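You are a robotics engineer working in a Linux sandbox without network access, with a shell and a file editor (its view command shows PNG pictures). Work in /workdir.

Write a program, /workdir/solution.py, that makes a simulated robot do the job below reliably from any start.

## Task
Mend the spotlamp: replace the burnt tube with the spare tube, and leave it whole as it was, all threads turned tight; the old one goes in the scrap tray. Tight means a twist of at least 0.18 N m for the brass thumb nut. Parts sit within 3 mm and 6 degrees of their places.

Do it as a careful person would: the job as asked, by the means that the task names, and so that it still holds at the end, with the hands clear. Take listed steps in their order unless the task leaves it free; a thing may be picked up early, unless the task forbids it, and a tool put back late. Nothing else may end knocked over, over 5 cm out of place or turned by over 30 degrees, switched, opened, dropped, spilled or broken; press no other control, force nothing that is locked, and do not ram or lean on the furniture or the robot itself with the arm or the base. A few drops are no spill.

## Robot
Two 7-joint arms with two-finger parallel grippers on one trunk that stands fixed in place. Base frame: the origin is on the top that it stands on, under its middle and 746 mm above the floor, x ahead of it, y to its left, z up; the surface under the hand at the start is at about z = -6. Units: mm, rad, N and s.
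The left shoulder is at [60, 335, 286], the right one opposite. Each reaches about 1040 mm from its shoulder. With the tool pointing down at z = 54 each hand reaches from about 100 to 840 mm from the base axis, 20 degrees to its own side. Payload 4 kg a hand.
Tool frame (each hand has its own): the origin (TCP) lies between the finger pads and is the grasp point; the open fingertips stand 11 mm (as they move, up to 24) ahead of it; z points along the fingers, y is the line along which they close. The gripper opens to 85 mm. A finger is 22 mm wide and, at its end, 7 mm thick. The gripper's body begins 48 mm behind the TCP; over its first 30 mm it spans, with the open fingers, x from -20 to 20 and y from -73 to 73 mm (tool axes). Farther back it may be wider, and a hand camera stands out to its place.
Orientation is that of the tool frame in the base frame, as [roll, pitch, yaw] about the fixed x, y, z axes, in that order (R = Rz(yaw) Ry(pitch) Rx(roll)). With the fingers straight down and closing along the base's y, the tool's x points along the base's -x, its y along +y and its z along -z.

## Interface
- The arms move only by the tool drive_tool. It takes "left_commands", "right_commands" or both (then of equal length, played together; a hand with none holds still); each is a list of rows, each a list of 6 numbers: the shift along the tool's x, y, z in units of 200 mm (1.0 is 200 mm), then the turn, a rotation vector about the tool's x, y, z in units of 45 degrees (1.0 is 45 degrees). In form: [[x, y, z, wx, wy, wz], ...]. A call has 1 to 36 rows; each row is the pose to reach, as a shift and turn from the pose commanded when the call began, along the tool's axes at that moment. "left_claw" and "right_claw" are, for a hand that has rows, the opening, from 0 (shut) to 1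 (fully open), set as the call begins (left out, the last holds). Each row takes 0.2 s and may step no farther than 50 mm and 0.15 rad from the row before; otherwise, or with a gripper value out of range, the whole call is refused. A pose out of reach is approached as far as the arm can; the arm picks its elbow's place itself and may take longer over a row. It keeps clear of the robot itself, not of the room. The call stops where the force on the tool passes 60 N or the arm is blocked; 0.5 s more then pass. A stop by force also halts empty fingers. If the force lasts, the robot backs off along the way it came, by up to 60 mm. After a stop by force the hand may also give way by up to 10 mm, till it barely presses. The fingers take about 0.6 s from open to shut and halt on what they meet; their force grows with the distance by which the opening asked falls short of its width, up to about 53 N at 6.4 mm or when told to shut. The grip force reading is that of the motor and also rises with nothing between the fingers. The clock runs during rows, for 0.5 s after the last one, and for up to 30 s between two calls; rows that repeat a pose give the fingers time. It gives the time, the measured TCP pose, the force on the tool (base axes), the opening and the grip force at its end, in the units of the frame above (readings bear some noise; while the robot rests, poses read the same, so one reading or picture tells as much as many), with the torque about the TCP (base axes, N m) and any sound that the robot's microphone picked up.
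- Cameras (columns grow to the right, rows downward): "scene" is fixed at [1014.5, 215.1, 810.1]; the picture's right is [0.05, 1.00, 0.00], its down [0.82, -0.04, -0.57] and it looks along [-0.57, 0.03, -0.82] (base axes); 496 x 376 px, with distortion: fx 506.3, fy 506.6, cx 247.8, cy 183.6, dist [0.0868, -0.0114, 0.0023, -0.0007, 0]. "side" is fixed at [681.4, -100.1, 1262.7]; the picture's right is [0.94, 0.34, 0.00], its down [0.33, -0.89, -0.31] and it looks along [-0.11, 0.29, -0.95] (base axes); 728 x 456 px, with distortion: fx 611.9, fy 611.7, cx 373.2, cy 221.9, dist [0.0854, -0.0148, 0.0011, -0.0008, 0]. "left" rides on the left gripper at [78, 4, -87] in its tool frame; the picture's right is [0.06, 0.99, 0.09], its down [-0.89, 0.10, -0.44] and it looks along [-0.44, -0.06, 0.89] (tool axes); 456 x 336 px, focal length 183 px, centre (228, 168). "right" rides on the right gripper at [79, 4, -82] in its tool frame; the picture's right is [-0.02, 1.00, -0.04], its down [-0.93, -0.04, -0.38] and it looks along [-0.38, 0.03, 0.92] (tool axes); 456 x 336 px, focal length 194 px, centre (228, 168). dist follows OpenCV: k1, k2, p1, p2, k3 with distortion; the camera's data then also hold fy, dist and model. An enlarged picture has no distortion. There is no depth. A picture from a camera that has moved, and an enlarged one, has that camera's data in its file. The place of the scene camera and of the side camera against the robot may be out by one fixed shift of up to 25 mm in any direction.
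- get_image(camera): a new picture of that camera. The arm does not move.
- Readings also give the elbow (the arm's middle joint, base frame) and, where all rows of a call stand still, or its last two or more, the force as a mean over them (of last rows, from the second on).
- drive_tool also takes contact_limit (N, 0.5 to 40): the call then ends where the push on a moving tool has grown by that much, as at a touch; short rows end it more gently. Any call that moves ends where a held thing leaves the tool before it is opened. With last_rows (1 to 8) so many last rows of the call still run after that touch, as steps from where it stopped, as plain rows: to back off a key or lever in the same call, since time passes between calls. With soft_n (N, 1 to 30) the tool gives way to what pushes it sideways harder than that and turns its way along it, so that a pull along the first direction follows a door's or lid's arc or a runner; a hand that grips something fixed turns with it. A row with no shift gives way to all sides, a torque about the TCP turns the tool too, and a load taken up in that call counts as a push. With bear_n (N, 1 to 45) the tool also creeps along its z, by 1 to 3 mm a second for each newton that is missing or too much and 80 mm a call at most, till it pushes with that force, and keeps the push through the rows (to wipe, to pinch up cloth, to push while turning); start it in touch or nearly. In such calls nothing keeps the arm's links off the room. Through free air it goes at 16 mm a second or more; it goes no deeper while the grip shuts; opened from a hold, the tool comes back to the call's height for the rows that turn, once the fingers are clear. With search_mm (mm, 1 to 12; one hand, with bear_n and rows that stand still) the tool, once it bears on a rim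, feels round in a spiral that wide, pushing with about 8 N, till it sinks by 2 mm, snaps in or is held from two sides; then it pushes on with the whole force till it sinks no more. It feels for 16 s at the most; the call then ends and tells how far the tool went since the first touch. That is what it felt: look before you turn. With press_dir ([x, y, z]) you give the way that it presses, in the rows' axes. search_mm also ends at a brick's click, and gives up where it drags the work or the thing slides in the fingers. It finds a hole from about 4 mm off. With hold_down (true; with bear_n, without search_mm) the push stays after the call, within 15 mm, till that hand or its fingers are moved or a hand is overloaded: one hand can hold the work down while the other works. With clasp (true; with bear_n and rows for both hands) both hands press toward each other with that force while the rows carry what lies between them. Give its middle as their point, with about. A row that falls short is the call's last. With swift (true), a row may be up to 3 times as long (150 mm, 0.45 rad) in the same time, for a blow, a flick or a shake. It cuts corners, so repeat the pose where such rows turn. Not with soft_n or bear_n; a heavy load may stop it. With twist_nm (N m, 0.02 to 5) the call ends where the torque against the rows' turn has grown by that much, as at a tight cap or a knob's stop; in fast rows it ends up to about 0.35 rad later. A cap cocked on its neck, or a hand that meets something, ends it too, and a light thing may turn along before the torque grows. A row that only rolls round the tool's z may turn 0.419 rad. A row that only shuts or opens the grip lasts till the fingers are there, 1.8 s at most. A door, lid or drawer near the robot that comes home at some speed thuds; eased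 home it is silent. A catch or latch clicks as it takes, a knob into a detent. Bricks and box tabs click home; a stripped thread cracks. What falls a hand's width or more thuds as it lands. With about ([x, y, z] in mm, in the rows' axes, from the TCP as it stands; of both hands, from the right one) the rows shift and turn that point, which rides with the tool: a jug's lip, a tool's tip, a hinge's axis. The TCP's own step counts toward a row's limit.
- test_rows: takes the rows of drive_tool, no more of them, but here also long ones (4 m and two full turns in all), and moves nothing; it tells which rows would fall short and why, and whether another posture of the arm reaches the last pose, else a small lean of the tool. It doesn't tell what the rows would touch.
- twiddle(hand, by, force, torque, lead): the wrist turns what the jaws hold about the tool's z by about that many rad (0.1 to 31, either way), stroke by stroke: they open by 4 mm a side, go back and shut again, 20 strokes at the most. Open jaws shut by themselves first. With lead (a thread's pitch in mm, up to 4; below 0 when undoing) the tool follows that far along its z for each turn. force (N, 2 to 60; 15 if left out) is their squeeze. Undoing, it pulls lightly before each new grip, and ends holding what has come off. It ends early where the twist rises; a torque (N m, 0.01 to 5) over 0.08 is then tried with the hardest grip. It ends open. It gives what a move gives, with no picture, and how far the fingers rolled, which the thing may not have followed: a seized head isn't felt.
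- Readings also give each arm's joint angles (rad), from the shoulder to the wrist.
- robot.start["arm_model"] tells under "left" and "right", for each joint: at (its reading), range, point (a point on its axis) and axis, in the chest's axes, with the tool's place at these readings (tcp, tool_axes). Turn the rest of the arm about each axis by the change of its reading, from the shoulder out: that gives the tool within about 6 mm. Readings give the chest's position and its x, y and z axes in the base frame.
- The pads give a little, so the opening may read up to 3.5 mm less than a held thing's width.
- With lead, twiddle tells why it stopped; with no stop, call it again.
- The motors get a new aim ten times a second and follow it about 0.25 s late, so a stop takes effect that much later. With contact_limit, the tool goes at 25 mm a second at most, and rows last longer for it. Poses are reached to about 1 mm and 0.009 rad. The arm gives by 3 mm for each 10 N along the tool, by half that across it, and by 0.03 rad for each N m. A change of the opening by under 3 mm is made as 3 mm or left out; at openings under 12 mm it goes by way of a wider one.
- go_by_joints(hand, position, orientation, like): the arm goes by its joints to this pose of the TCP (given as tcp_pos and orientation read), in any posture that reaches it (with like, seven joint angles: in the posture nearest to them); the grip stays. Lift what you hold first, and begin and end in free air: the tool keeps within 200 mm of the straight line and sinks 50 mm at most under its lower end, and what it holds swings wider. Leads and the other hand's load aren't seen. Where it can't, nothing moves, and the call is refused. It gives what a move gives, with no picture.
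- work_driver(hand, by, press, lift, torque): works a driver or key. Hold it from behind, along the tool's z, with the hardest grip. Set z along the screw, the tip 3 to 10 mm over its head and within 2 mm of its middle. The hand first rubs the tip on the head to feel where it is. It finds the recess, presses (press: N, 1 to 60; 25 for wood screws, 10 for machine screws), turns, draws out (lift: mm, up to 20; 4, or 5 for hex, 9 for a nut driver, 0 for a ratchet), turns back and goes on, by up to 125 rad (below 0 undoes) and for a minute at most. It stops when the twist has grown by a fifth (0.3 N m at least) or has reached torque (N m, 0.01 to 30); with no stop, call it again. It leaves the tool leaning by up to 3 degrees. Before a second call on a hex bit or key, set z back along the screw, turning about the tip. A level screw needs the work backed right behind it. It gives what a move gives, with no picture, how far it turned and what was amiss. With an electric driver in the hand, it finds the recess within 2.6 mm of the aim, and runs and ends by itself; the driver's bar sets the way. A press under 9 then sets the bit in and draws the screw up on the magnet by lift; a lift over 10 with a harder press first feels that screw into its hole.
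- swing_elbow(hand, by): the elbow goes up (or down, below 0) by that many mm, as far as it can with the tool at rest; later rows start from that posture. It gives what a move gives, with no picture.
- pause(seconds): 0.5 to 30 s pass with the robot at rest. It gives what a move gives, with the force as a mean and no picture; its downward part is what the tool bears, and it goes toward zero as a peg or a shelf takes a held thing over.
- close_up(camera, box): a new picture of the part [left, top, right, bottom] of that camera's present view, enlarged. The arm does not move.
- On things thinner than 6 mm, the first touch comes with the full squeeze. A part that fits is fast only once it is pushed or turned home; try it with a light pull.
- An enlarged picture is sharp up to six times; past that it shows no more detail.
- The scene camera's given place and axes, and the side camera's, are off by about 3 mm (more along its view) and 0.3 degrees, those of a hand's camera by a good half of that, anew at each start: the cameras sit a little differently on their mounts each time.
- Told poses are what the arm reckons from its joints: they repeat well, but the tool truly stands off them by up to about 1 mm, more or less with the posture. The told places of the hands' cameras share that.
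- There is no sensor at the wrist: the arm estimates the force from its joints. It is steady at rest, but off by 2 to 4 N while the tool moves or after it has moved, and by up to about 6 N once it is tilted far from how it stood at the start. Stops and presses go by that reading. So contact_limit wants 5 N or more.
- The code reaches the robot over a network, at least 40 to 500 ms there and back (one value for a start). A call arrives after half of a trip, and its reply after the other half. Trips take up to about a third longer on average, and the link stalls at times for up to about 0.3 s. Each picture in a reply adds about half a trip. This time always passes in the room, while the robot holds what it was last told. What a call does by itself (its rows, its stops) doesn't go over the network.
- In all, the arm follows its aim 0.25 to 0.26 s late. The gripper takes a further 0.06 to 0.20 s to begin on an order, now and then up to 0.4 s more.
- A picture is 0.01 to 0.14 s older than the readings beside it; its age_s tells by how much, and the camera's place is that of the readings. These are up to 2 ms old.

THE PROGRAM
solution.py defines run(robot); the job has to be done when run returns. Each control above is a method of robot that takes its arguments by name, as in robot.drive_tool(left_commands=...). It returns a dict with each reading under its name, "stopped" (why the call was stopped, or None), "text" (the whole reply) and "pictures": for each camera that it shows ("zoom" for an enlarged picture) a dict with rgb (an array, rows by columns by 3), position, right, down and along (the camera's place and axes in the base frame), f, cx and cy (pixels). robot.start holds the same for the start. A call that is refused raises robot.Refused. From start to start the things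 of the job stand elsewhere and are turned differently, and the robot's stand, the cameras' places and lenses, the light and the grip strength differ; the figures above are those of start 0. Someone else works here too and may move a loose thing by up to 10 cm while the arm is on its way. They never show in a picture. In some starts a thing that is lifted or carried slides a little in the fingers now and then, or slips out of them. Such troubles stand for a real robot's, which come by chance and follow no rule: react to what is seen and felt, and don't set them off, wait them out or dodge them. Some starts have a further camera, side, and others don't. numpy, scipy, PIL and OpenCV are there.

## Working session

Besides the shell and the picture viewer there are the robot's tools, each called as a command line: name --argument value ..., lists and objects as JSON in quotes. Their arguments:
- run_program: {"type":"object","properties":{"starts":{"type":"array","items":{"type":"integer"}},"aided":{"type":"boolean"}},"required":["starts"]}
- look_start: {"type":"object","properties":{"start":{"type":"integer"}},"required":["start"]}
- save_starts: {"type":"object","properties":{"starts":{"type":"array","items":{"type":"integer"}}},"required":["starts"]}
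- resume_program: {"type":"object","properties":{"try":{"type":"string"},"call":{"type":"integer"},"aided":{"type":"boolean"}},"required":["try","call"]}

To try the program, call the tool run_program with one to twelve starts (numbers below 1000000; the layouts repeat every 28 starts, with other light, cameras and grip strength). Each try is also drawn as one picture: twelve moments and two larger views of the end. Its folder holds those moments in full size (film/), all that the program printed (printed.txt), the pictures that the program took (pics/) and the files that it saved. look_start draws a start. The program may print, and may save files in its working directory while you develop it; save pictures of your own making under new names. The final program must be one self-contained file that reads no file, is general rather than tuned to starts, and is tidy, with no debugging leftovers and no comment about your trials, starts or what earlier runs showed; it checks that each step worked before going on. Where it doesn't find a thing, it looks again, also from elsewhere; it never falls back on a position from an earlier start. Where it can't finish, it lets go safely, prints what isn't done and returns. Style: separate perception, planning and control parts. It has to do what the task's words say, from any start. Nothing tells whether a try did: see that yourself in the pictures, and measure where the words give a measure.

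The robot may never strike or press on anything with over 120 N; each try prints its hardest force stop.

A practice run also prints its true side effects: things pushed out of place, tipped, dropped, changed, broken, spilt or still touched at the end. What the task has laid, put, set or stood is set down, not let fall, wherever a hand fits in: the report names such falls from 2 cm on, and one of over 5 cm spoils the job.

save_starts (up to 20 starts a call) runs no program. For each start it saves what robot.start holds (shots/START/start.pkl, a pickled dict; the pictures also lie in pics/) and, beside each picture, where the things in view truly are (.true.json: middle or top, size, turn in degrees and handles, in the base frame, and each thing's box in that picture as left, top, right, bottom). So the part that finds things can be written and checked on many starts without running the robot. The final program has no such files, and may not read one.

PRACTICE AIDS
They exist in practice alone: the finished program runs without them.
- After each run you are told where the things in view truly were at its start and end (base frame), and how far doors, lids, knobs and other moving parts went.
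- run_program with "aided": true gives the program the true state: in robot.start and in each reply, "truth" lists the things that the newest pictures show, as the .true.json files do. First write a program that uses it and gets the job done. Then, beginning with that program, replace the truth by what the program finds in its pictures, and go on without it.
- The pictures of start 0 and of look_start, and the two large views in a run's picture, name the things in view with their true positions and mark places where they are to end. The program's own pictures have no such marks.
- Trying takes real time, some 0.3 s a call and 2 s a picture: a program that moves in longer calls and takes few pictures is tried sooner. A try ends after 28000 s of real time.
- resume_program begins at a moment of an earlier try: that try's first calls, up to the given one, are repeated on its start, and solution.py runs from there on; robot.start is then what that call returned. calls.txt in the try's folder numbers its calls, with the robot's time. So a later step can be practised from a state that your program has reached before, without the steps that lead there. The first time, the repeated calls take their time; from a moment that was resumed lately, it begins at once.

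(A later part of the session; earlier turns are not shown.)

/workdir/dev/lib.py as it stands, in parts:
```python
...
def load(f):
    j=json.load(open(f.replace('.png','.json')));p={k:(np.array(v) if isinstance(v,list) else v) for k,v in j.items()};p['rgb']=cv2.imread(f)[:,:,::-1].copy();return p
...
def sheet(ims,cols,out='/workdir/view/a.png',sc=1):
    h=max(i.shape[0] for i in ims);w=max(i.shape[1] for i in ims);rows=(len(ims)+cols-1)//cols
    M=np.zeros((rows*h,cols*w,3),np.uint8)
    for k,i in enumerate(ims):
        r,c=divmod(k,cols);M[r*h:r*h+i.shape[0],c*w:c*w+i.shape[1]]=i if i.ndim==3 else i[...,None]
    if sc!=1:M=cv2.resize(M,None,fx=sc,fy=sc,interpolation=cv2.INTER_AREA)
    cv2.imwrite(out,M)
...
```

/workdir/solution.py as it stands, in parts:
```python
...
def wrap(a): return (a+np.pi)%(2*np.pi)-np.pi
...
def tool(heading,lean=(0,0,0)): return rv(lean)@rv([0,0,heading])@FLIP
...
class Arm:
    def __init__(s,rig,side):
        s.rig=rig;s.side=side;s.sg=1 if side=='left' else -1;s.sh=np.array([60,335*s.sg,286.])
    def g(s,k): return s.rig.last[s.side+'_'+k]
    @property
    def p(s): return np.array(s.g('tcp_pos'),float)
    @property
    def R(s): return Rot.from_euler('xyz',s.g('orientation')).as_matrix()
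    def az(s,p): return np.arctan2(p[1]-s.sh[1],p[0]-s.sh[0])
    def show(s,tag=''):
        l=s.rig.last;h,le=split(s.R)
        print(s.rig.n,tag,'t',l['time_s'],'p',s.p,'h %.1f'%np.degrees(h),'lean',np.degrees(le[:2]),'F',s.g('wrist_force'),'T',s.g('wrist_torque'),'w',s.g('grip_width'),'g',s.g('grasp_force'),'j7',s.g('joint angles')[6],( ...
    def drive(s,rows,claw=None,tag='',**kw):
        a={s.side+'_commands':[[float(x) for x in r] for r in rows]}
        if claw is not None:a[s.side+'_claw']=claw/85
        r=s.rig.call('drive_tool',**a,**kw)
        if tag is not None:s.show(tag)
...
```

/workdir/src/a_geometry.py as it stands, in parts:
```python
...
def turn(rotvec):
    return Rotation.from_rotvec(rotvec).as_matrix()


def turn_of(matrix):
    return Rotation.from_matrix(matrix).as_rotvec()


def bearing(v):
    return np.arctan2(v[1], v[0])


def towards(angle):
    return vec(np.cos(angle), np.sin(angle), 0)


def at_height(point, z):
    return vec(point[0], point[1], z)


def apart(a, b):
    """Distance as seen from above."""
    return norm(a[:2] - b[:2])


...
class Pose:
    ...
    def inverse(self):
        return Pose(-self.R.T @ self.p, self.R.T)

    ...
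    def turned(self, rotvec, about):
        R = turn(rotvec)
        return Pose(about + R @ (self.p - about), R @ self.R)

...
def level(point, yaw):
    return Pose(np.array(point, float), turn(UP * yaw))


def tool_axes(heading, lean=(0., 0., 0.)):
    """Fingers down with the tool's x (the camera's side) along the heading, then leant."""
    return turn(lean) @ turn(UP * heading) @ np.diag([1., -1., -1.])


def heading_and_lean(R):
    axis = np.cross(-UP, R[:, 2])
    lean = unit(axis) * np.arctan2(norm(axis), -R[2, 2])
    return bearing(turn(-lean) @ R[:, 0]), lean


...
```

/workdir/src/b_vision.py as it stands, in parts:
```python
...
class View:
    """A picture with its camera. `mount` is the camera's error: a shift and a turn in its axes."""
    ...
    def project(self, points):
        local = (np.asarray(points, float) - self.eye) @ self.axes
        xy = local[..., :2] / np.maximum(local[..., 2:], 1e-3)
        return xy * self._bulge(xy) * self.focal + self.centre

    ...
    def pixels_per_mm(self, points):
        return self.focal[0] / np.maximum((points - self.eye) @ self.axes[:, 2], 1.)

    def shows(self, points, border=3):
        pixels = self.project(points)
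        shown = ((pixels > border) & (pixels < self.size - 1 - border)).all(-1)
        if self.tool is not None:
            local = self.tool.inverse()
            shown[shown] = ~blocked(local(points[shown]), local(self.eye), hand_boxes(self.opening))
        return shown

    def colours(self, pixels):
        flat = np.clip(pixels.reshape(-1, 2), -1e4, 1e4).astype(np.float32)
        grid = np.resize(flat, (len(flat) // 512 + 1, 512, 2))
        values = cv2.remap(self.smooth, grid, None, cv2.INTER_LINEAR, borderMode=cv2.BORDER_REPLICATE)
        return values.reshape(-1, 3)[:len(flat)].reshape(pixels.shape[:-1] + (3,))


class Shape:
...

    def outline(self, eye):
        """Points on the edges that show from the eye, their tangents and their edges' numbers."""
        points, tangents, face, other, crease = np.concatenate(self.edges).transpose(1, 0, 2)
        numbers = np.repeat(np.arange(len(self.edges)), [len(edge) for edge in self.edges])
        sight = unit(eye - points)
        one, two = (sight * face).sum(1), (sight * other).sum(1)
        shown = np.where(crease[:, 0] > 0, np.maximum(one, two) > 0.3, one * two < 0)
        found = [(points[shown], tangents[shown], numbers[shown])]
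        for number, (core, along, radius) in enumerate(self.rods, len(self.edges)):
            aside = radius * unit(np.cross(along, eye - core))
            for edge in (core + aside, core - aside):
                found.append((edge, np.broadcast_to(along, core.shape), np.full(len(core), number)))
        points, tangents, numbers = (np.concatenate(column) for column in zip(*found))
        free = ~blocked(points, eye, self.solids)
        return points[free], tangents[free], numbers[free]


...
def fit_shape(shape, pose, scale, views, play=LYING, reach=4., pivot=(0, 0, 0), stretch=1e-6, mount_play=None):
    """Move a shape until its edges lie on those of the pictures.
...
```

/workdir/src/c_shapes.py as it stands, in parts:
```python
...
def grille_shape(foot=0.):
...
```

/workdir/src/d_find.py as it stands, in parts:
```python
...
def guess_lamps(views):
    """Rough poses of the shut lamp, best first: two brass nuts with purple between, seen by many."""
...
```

```bash
cd /workdir && cat >> src/d_find.py <<'E'
class Grid:
    """A square of the base frame's x-y plane, cut into cells; arrays over it are [y, x]."""

    def __init__(self, centre, radius, cell):
        self.cell, self.count = cell, 2 * int(radius / cell)
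        self.origin = np.asarray(centre[:2], float) - self.count // 2 * cell

    def points(self, z):
        x, y = np.meshgrid(*(self.origin[:, None] + self.cell * np.arange(self.count)))
        return np.stack([x, y, np.full_like(x, z)], -1)

    def index(self, points):
        return np.round((np.asarray(points)[..., :2] - self.origin) / self.cell).astype(int)

    def picture(self, view, z):
        """The view as if from straight above, true for height z, and the cells that it covers."""
        points = self.points(z)
        return view.colours(view.project(points)), view.shows(points)


def search_shape(shape, scale, view, foot, top, centre, radius, yaws, count=4, cell=1.6):
    """Level poses near a centre at which the shape's edges best meet those of the picture."""
    z = foot + top * scale
    grid = Grid(centre, radius + 1.15 * scale * shape.radius, cell)
    picture, covered = grid.picture(view, z)
    gradient = np.gradient(np.sqrt(picture + 10), axis=(0, 1))
    field = ((gradient[1] + 1j * gradient[0]) ** 2).sum(2)
    field = ndimage.gaussian_filter(covered * field / (np.abs(field) + 0.06), 0.9)
    spectrum = np.fft.fft2(field)
    best, best_yaw = np.full(field.shape, -1.), np.zeros(field.shape)
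    for yaw in yaws:
        pose = level(at_height(centre, foot), yaw)
        points, tangents, _ = shape.outline(pose.inverse()(view.eye) / scale)
        sight = pose(points * scale) - view.eye
        flat = view.eye + sight * (z - view.eye[2]) / sight[:, 2:] - pose.p
        column, row = np.round(flat[:, :2] / cell).astype(int).T % grid.count
        template = np.zeros(field.shape, complex)
        np.add.at(template, (row, column), -((tangents @ pose.R.T) @ (1, 1j, 0)) ** 2 / len(points))
        score = np.fft.ifft2(spectrum * np.fft.fft2(template).conj()).real
        best_yaw[score > best] = yaw
        best = np.maximum(best, score)
    places = grid.points(foot)
    peaks = (best == ndimage.maximum_filter(best, 7)) & (norm((places - centre)[..., :2], axis=2) <= radius)
    order = np.argsort(-best[peaks])[:count]
    return [level(place, yaw) for place, yaw in zip(places[peaks][order], best_yaw[peaks][order])]


E
python3 - <<'E'
s=open('/workdir/src/b_vision.py').read()
s=s.replace('''    def outline(self, eye):''','''    @property
    def radius(self):
        return norm(np.concatenate(self.edges)[:, 0, :2], axis=1).max()

    def outline(self, eye):''')
open('/workdir/src/b_vision.py','w').write(s)
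E
cat > src/f_plan.py <<'E'
# ======================================================================================
# Planning
# ======================================================================================

SHOULDERS = {"left": vec(60, 335, 286), "right": vec(60, -335, 286)}
WRIST_TO_TCP, EASY_REACH, FULL_REACH = 309.5, 712., 733.


def stretch_to(side, tool):
    """How far the wrist is from the shoulder with the tool at this pose."""
    return norm(tool.p - WRIST_TO_TCP * tool.R[:, 2] - SHOULDERS[side])


def azimuth(side, point):
    return bearing(point - SHOULDERS[side])


def wrist_angle(side, tool):
    """The tool's heading against the arm's: the wrist's stops lie near a half turn."""
    return wrap(heading_and_lean(tool.R)[0] - azimuth(side, tool.p))


def lean_into_reach(side, tool, about, reach=EASY_REACH):
    """Lean the tool about a point, wrist toward the shoulder, as little as brings it within reach."""
    axis = np.cross(towards(azimuth(side, about)), UP)
    leant = [tool.turned(axis * angle, about) for angle in np.arange(0, 0.9, 0.02)]
    return next((pose for pose in leant if stretch_to(side, pose) <= reach), leant[-1])


E
cat > src/g_hand.py <<'E'
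# ======================================================================================
# Control: one arm with its gripper and camera
# ======================================================================================

class Hand:
    def __init__(self, robot, side):
        self.robot, self.side, self.reply = robot, side, robot.start
        self.mount = np.zeros(6)
        self.lens = robot.start["pictures"].get(side) or robot.get_image(camera=side)["pictures"][side]
        first = View(self.lens)
        self.camera = self.pose.inverse() * Pose(first.eye, first.axes)

    def reading(self, name):
        return self.reply[f"{self.side}_{name}"]

    @property
    def pose(self):
        return Pose(vec(*self.reading("tcp_pos")), Rotation.from_euler("xyz", self.reading("orientation")).as_matrix())

    @property
    def opening(self):
        return self.reading("grip_width")

    @property
    def wrist(self):
        return self.reading("joint angles")[6] * (-1 if self.side == "left" else 1)

    def drive(self, steps, opening=None, **options):
        """Play poses that are given from the present aim. Returns why it stopped, if it did."""
        rows = [[float(x) for x in (*step.p / 200, *turn_of(step.R) / (np.pi / 4))] for step in steps]
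        options[f"{self.side}_commands"] = rows
        if opening is not None:
            options[f"{self.side}_claw"] = float(np.clip(opening / 85, 0, 1))
        self.reply = self.robot.drive_tool(**options)
        return self.reply["stopped"]

    def travel(self, target, opening=None, stride=45.):
        """Go through free air, turning the wrist the way round that avoids its stops."""
        start = self.pose
        (heading, lean), (end_heading, end_lean) = heading_and_lean(start.R), heading_and_lean(target.R)
        swing = azimuth(self.side, target.p) - azimuth(self.side, start.p)
        roll = wrap(self.wrist + end_heading - heading - swing) - self.wrist + swing
        count = int(max(norm(target.p - start.p) / stride, (abs(roll) + norm(end_lean - lean)) / 0.135)) + 1
        path = [Pose(start.p + t * (target.p - start.p), tool_axes(heading + t * roll, lean + t * (end_lean - lean)))
                for t in np.minimum(np.arange(1, count + 3) / count, 1)]
        batch = 20 if abs(roll) > 2.6 else 36
        for first in range(0, len(path), batch):
            poses = path[first:first + batch]
            stopped = self.drive([start.inverse() * pose for pose in poses], opening)
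            if stopped:
                return stopped
            start = poses[-1]
        return None

    def look(self, points=None, margin=8.):
        """A picture from the hand's camera, enlarged onto the points if there are any."""
        if points is None:
            picture = self.robot.get_image(camera=self.side)["pictures"][self.side]
        else:
            camera = self.pose * self.camera
            whole = View(dict(self.lens, position=camera.p, right=camera.R[:, 0], down=camera.R[:, 1],
                              along=camera.R[:, 2]), self.mount)
            picture = self.robot.close_up(camera=self.side, box=whole.box_round(points, margin))["pictures"]["zoom"]
        return View(picture, self.mount, self.pose, self.opening)

    def viewpoint(self, point, distance, heading, lean=(0., 0., 0.)):
        """The tool's pose that has the point this far under the camera and clear of the fingers."""
        R = tool_axes(heading, lean)
        return lean_into_reach(self.side, Pose(point - R @ (self.camera.p + vec(-0.25, 0, 1) * distance), R), point)


E
python3 - <<'E'
s=open('/workdir/src/b_vision.py').read()
s=s.replace('''    def colours(self, pixels):''','''    def box_round(self, points, margin):
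        """The part of the picture, of its own proportions, that holds the points and a margin in mm."""
        points = np.atleast_2d(points)
        pixels = np.clip(self.project(points), 0, self.size)
        extent = np.ptp(pixels, axis=0) + 2 * margin * self.pixels_per_mm(points).max()
        half = self.size / 2 * np.clip((extent / self.size).max(), 1 / 6, 0.95)
        middle = np.clip((pixels.min(0) + pixels.max(0)) / 2, half, self.size - half)
        return [int(round(x)) for x in (*(middle - half), *(middle + half))]

    def colours(self, pixels):''')
open('/workdir/src/b_vision.py','w').write(s)
E
cat src/*.py > solution.py; cat >> solution.py <<'E'
import pickle,time
def run(robot):
    log=[]
    def keep(tag,v): log.append((tag,dict(rgb=v.rgb,position=v.told_eye,right=v.told_axes[:,0],down=v.told_axes[:,1],along=v.told_axes[:,2],f=v.focal[0],fy=v.focal[1],cx=v.centre[0]+.5,cy=v.centre[1]+.5),v.tool and (v.tool.p,v.tool.R),v.opening));return v
    G=[g for g in guess_lamps([View(p) for p in robot.start['pictures'].values()]) if g.p[0]>200]
    lamp=G[0]
    side=min(SHOULDERS,key=lambda s:max(apart(lamp([x,0,0]),SHOULDERS[s]) for x in (-90,90)))
    hands={s:Hand(robot,s) for s in SHOULDERS};h=hands[side];o=hands['left' if side=='right' else 'right']
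    o.travel(Pose(at_height(o.pose.p,380),o.pose.R))
    p=SHOULDERS[o.side]+vec(230,170*np.sign(SHOULDERS[o.side][1]),114)
    print(side,o.travel(Pose(p,tool_axes(azimuth(o.side,p)+np.sign(o.wrist)*2))))
    h.reply=o.reply
    h.travel(Pose(at_height(h.pose.p,360),h.pose.R))
    sg=np.sign(h.wrist);az=azimuth(side,lamp.p)
    print(h.travel(h.viewpoint(lamp([0,0,70]),350,az+sg*2.2)))
    keep('over',h.look());v=keep('far',h.look(lamp([0,0,70]),150))
    shape=grille_shape(65.5)
    t0=time.time()
    fits=[fit_shape(shape,p,s,[v],stretch=.05) for s in (.96,1,1.04,1.08,1.12) for p in search_shape(shape,s,v,lamp.p[2],70,lamp.p,50,lamp.yaw+np.arange(-.2,.21,.025),1)]
    f=max(fits,key=lambda f:f.support);print([round(x.support,2) for x in fits],f.scale,time.time()-t0)
    lamp=f.pose;top=lamp([0,0,70*f.scale]);out=towards(az);tan=np.cross(out,UP)
    for phi,lean in ((2.3,out*.3*sg),(.78,tan*.3),(-.78,-out*.3*sg),(-2.3,0*out)):
        print(h.travel(h.viewpoint(top,170,az+sg*phi,lean)),h.pose.p,h.wrist)
        for x in (-1,1): keep('near',h.look(lamp(f.scale*np.array([[x*a,b,70] for a in (30,96) for b in (-50,50)]))))
    print(h.travel(h.viewpoint(top,350,az-sg*2.2)));keep('over',h.look())
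    q=at_height(lamp.p*.55,0)
    print(h.travel(h.viewpoint(q,430,azimuth(side,q)-sg*.8)));keep('over',h.look())
    print(h.travel(h.viewpoint(q,430,azimuth(side,q)+sg*.8)));keep('over',h.look())
    for c in ('scene','side'):
        if c in robot.start['pictures']: keep(c,View(robot.get_image(camera=c)['pictures'][c]))
    pickle.dump((side,lamp.p,lamp.yaw,f.scale,log),open('survey.pkl','wb'))
E
```

```text
(no output)
```

run_program --starts '[1,9,19,20]' --aided true

```text
start 1: the program ran to its end; ended at 36 s after 26 calls; force stops 0; side effects: none; picture: runs/008_start1/film.png
truly, at the start (base frame, mm): lamp housing middle [473.0, 382.0, 35.0], turned 44.0 degrees; tube middle [495.0, 359.0, 34.0], turned 44.0 degrees; spare tube middle [729.0, 273.0, 2.0], turned 29.0 degrees; tube middle [451.0, 404.0, 34.0], turned 44.0 degrees; tube retainer middle [473.0, 382.0, 48.0], turned 44.0 degrees; filter screen middle [473.0, 382.0, 65.0], turned 44.0 degrees; safety grille middle [473.0, 382.0, 73.0], turned 44.0 degrees; brass thumb nut middle [411.0, 321.0, 71.0], turned 44.0 degrees; brass thumb nut middle [536.0, 442.0, 71.0], turned 44.0 degrees; burnt tube middle [473.0, 382.0, 34.0], turned 44.0 degrees; scrap top [655.0, 559.0, -2.0], turned -87.0 degrees; spotlamp leaflet middle [362.0, 527.0, 122.0], turned 50.0 degrees; ointment mill leaflet middle [143.0, 632.0, 122.0], turned -129.0 degrees; scrap tray middle [655.0, 559.0, 8.0], turned -87.0 degrees
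truly, at the end (base frame, mm): lamp housing middle [473.0, 382.0, 35.0], turned 44.0 degrees; tube middle [495.0, 359.0, 34.0], turned 44.0 degrees; spare tube middle [729.0, 273.0, 2.0], turned 29.0 degrees; tube middle [451.0, 404.0, 34.0], turned 44.0 degrees; tube retainer middle [473.0, 382.0, 48.0], turned 44.0 degrees; filter screen middle [473.0, 382.0, 65.0], turned 44.0 degrees; safety grille middle [473.0, 382.0, 73.0], turned 44.0 degrees; brass thumb nut middle [411.0, 321.0, 71.0], turned 44.0 degrees; brass thumb nut middle [536.0, 442.0, 71.0], turned 44.0 degrees; burnt tube middle [473.0, 382.0, 34.0], turned 44.0 degrees; scrap top [655.0, 559.0, -2.0], turned -87.0 degrees; spotlamp leaflet middle [362.0, 527.0, 122.0], turned 50.0 degrees
left None
None
[np.float64(0.87), np.float64(0.87), np.float64(0.53), np.float64(0.51), np.float64(0.25)] 0.9915516681950421 0.6149826049804688
None [499.4 330.  137.9] 2.606
None [422.  354.6 139.1] 1.033
None [445.2 433.4 138.3] -0.763
None [500.  408.5 150.8] -1.67
None
None
None

start 9: the program ran to its end; ended at 38 s after 26 calls; force stops 0; side effects: none; picture: runs/008_start9/film.png
truly, at the start (base frame, mm): lamp housing middle [447.0, -182.0, 35.0], turned -38.0 degrees; tube middle [427.0, -208.0, 34.0], turned -38.0 degrees; spare tube middle [677.0, -263.0, 2.0], turned 53.0 degrees; tube middle [466.0, -157.0, 34.0], turned -38.0 degrees; tube retainer middle [447.0, -182.0, 49.0], turned -38.0 degrees; filter screen middle [447.0, -182.0, 66.0], turned -38.0 degrees; safety grille middle [447.0, -182.0, 74.0], turned -38.0 degrees; brass thumb nut middle [378.0, -129.0, 72.0], turned -38.0 degrees; brass thumb nut middle [516.0, -236.0, 72.0], turned -38.0 degrees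; burnt tube middle [447.0, -182.0, 34.0], turned -38.0 degrees; scrap top [770.0, -123.0, -2.0], turned -100.0 degrees; spotlamp leaflet middle [628.0, 134.0, 138.0], turned 5.0 degrees
truly, at the end (base frame, mm): lamp housing middle [447.0, -182.0, 35.0], turned -38.0 degrees; tube middle [427.0, -208.0, 34.0], turned -38.0 degrees; spare tube middle [677.0, -263.0, 2.0], turned 53.0 degrees; tube middle [466.0, -157.0, 34.0], turned -38.0 degrees; tube retainer middle [447.0, -182.0, 49.0], turned -38.0 degrees; filter screen middle [447.0, -182.0, 66.0], turned -38.0 degrees; safety grille middle [447.0, -182.0, 74.0], turned -38.0 degrees; brass thumb nut middle [378.0, -129.0, 72.0], turned -38.0 degrees; brass thumb nut middle [516.0, -236.0, 72.0], turned -38.0 degrees; burnt tube middle [447.0, -182.0, 34.0], turned -38.0 degrees; scrap top [770.0, -123.0, -2.0], turned -100.0 degrees; gear guard middle [189.0, 517.0, 51.0], turned -175.0 degrees; gear guard middle [137.0, 487.0, 51.0], turned 10.0 degrees; ointment mill leaflet middle [484.0, 351.0, 138.0], turned -173.0 degrees; mill frame middle [455.0, 661.0, 57.0], turned -150.0 degrees
right None
None
[np.float64(0.48), np.float64(0.89), np.float64(0.52), np.float64(0.24), np.float64(0.47)] 0.9955651079463703 0.6090328693389893
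None [ 454.4 -124.3  137.7] -2.248
None [ 389.8 -176.8  139.5] -0.709
None [ 441.3 -242.2  137.1] 1.203
None [ 484.6 -202.6  150.5] 2.037
None
None
None

start 19: the program ran to its end; ended at 36 s after 26 calls; force stops 0; side effects: none; picture: runs/008_start19/film.png
truly, at the start (base frame, mm): lamp housing middle [655.0, 34.0, 40.0], turned 31.0 degrees; tube middle [672.0, 5.0, 39.0], turned 31.0 degrees; spare tube middle [822.0, 240.0, 5.0], turned -132.0 degrees; tube middle [638.0, 63.0, 39.0], turned 31.0 degrees; tube retainer middle [655.0, 34.0, 54.0], turned 31.0 degrees; filter screen middle [655.0, 34.0, 72.0], turned 31.0 degrees; safety grille middle [655.0, 34.0, 81.0], turned 31.0 degrees; brass thumb nut middle [576.0, -13.0, 80.0], turned 166.0 degrees; brass thumb nut middle [734.0, 81.0, 80.0], turned -159.0 degrees; burnt tube middle [655.0, 34.0, 39.0], turned 31.0 degrees; scrap top [681.0, 319.0, 1.0], turned -86.0 degrees; spotlamp leaflet middle [487.0, 422.0, 122.0], turned 44.0 degrees; scrap tray middle [681.0, 319.0, 12.0], turned -86.0 degrees; ointment mill leaflet middle [269.0, 531.0, 122.0], turned -142.0 degrees
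truly, at the end (base frame, mm): lamp housing middle [655.0, 34.0, 40.0], turned 31.0 degrees; tube middle [672.0, 5.0, 39.0], turned 31.0 degrees; spare tube middle [822.0, 240.0, 5.0], turned -132.0 degrees; tube middle [638.0, 63.0, 39.0], turned 31.0 degrees; tube retainer middle [655.0, 34.0, 54.0], turned 31.0 degrees; filter screen middle [655.0, 34.0, 72.0], turned 31.0 degrees; safety grille middle [655.0, 34.0, 81.0], turned 31.0 degrees; brass thumb nut middle [576.0, -13.0, 80.0], turned 166.0 degrees; brass thumb nut middle [734.0, 81.0, 80.0], turned -159.0 degrees; burnt tube middle [655.0, 34.0, 39.0], turned 31.0 degrees; scrap top [681.0, 319.0, 1.0], turned -86.0 degrees
left None
None
[np.float64(0.3), np.float64(0.44), np.float64(0.84), np.float64(0.84), np.float64(0.28)] 1.0405411674077003 0.5522027015686035
None [695.8  72.7 143.8] -2.279
None [616.3  79.2 143.9] -0.473
None [607.2  -4.2 143.2] 1.049
None [663.9  -2.7 156.3] 2.281
None
None
None

start 20: the program ran to its end; ended at 34 s after 26 calls; force stops 0; side effects: none; picture: runs/008_start20/film.png
truly, at the start (base frame, mm): lamp housing middle [515.0, -217.0, 33.0], turned -16.0 degrees; tube middle [506.0, -249.0, 32.0], turned -16.0 degrees; spare tube middle [743.0, -398.0, 3.0], turned -154.0 degrees; tube middle [524.0, -185.0, 32.0], turned -16.0 degrees; tube retainer middle [515.0, -217.0, 47.0], turned -16.0 degrees; filter screen middle [515.0, -217.0, 65.0], turned -16.0 degrees; safety grille middle [515.0, -217.0, 74.0], turned -16.0 degrees; brass thumb nut middle [428.0, -192.0, 72.0], turned -16.0 degrees; brass thumb nut middle [603.0, -242.0, 72.0], turned -16.0 degrees; burnt tube middle [515.0, -217.0, 32.0], turned -16.0 degrees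; scrap top [770.0, -218.0, -5.0], turned 124.0 degrees; spotlamp leaflet middle [530.0, 0.0, 132.0], turned 3.0 degrees; ointment mill leaflet middle [481.0, 272.0, 132.0], turned -175.0 degrees; tube rest middle [778.0, -354.0, 1.0], turned -8.0 degrees
truly, at the end (base frame, mm): lamp housing middle [515.0, -217.0, 33.0], turned -16.0 degrees; tube middle [506.0, -249.0, 32.0], turned -16.0 degrees; spare tube middle [743.0, -398.0, 3.0], turned -154.0 degrees; tube middle [524.0, -185.0, 32.0], turned -16.0 degrees; tube retainer middle [515.0, -217.0, 47.0], turned -16.0 degrees; filter screen middle [515.0, -217.0, 65.0], turned -16.0 degrees; safety grille middle [515.0, -217.0, 74.0], turned -16.0 degrees; brass thumb nut middle [428.0, -192.0, 72.0], turned -16.0 degrees; brass thumb nut middle [603.0, -242.0, 72.0], turned -16.0 degrees; burnt tube middle [515.0, -217.0, 32.0], turned -16.0 degrees; scrap top [770.0, -218.0, -5.0], turned 124.0 degrees; gear guard middle [213.0, 467.0, 50.0], turned -175.0 degrees; spotlamp leaflet middle [530.0, 0.0, 132.0], turned 3.0 degrees; gear guard middle [154.0, 435.0, 50.0], turned 18.0 degrees; outlet chute middle [293.0, 639.0, 26.0], turned -85.0 degrees; clamp bar middle [262.0, 485.0, 1.0], turned -176.0 degrees
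right None
None
[np.float64(0.55), np.float64(0.92), np.float64(0.92), np.float64(0.37), np.float64(0.49)] 1.0217142957260648 0.5854971408843994
None [ 527.2 -160.5  143.7] -2.309
None [ 457.3 -199.8  144. ] -0.806
None [ 495.6 -272.8  144. ] 1.005
None [ 542.7 -241.8  155.5] 1.939
None
None
None
```

```bash
cd /workdir && cat >> dev/lib.py <<'E'
def survey(run):
    side,p,yaw,s,log=pickle.load(open(run+'/survey.pkl','rb'))
    return side,level(p,yaw),s,[(t,View(pic,None,T and Pose(*T),w)) for t,pic,T,w in log]
E
cat > dev/t2.py <<'E'
exec(open('/workdir/dev/lib.py').read())
ims=[]
for r in sorted(glob.glob('runs/008_*')):
    side,lamp,s,V=survey(r);shape=grille_shape(65.5)
    W=[v for t,v in V if t in('far','near')];t0=time.time()
    f=Fit(lamp,s,0)
    for reach in (7,4,2):
        f=fit_shape(shape,f.pose,f.scale,W,play=(15,15,15,1e-4,1e-4,.2),reach=reach,stretch=.05,mount_play=(2,2,6,.004,.004,.004))
        print(r,f.pose.p,np.degrees(f.pose.yaw).round(2),round(f.scale,4),f.support.round(2),W[0].mount[:3],np.degrees(W[0].mount[3:]),round(time.time()-t0,1))
    if r[-2:] in ('t1','20'):ims+=[v.rgb[:,:,::-1] for t,v in V if t=='over']
sheet(ims,4)
E
python3 dev/t2.py
```

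```text
runs/008_start1 [473.64 381.28  -6.01] 43.94 0.9965 0.93 [-0.95  1.48  0.34] [0.15 0.08 0.07] 0.3
runs/008_start1 [473.64 381.28  -6.02] 43.93 0.9965 0.93 [-0.95  1.48  0.36] [0.15 0.08 0.08] 0.5
runs/008_start1 [473.64 381.28  -6.02] 43.93 0.9966 0.93 [-0.96  1.48  0.33] [0.15 0.08 0.08] 0.7
runs/008_start19 [655.04  34.03  -2.6 ] -149.11 1.0505 0.91 [-1.46  3.08 -4.48] [-0.05  0.28 -0.01] 0.2
runs/008_start19 [655.04  34.03  -2.6 ] -149.11 1.0506 0.92 [-1.47  3.09 -4.51] [-0.05  0.28 -0.01] 0.5
runs/008_start19 [655.04  34.03  -2.6 ] -149.11 1.0505 0.91 [-1.46  3.08 -4.49] [-0.05  0.28 -0.01] 0.6
runs/008_start20 [ 515.22 -216.05  -10.43] -16.48 1.0428 0.93 [-1.48  1.65 -1.96] [ 0.08 -0.17  0.32] 0.2
runs/008_start20 [ 515.22 -216.05  -10.48] -16.48 1.0429 0.93 [-1.47  1.65 -1.94] [ 0.09 -0.18  0.32] 0.4
runs/008_start20 [ 515.22 -216.05  -10.49] -16.47 1.0429 0.93 [-1.47  1.66 -1.94] [ 0.09 -0.17  0.32] 0.6
runs/008_start9 [ 446.9  -182.88   -5.81] -38.22 1.0041 0.92 [ 1.57  1.54 -1.56] [0.13 0.   0.27] 0.2
runs/008_start9 [ 446.9  -182.88   -5.81] -38.22 1.0041 0.92 [ 1.58  1.54 -1.56] [0.13 0.01 0.27] 0.4
runs/008_start9 [ 446.9  -182.88   -5.82] -38.21 1.0042 0.92 [ 1.58  1.54 -1.58] [0.13 0.01 0.26] 0.6
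```

View /workdir/view/a.png

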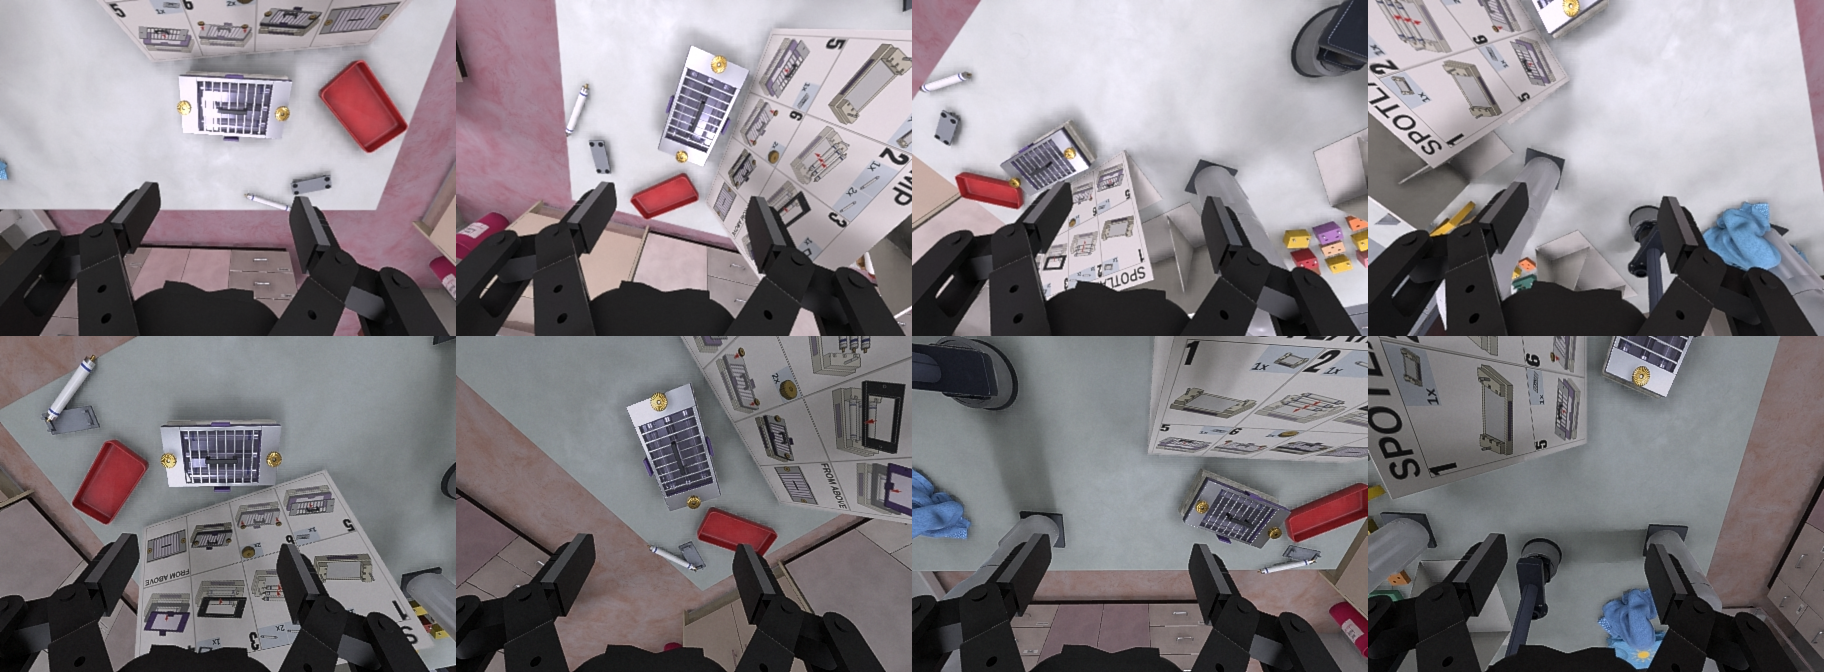

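```bash
cd /workdir && cat >> src/d_find.py <<'E'
def bare_table(views, grid, lamp):
    """The cells that show as plain table: even in tone and of the colour that surrounds the lamp."""
    points = grid.points(lamp.p[2])
    local = np.abs(lamp.inverse()(points))
    gap = np.maximum(local[..., 0] - BASE_X, local[..., 1] - BASE_Y)
    layers = []
    for view in views:
        tone = np.log(view.smooth + 12)
        rough = norm(tone - cv2.GaussianBlur(tone, (0, 0), 2.), axis=2)
        tint = cv2.GaussianBlur(tone[..., ::2] - tone[..., 1:2], (0, 0), 1.5)
        pixels = view.project(points).astype(np.float32)
        rough, tint = (cv2.remap(image, pixels, None, cv2.INTER_NEAREST)
                       for image in (cv2.blur(rough, (3, 3)), tint))
        layers.append((view.shows(points), rough, tint))
    near = [shown & (gap > 20) & (gap < 110) for shown, _, _ in layers]
    grain = np.percentile(np.concatenate([layer[1][cells] for layer, cells in zip(layers, near)]), 20)
    colour = np.median(np.concatenate([tint[cells & (rough < 2 * grain)]
                                       for (_, rough, tint), cells in zip(layers, near)]), 0)
    bare = np.zeros(gap.shape, bool)
    for shown, rough, tint in layers:
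        plain = shown & (rough < 0.015 + 2.2 * grain) & (norm(tint - colour, axis=2) < 0.09)
        labels, count = ndimage.label(ndimage.binary_opening(plain, iterations=2))
        if count:
            sizes = ndimage.sum(gap < 300, labels, np.arange(1, count + 1))
            bare |= labels == 1 + sizes.argmax()
    return bare


E
cat > dev/t3.py <<'E'
exec(open('/workdir/dev/lib.py').read())
ims=[]
for r in sorted(glob.glob('runs/008_*')):
    side,lamp,s,V=survey(r);g=Grid(vec(450,100),750,4.);t0=time.time()
    W=[v for t,v in V if t=='over'];b=bare_table(W,g,lamp);print(time.time()-t0)
    pic,c=g.picture([v for t,v in V if t=='scene'][0],lamp.p[2]);pic=(pic*c[...,None]).astype(np.uint8)[:,:,::-1].copy()
    pic[b]=pic[b]*.6+(0,90,0);ims.append(pic[::-1])
sheet(ims,4)
E
python3 dev/t3.py
```

```text
0.3486597537994385
0.33806800842285156
0.31222057342529297
0.3062746524810791
```

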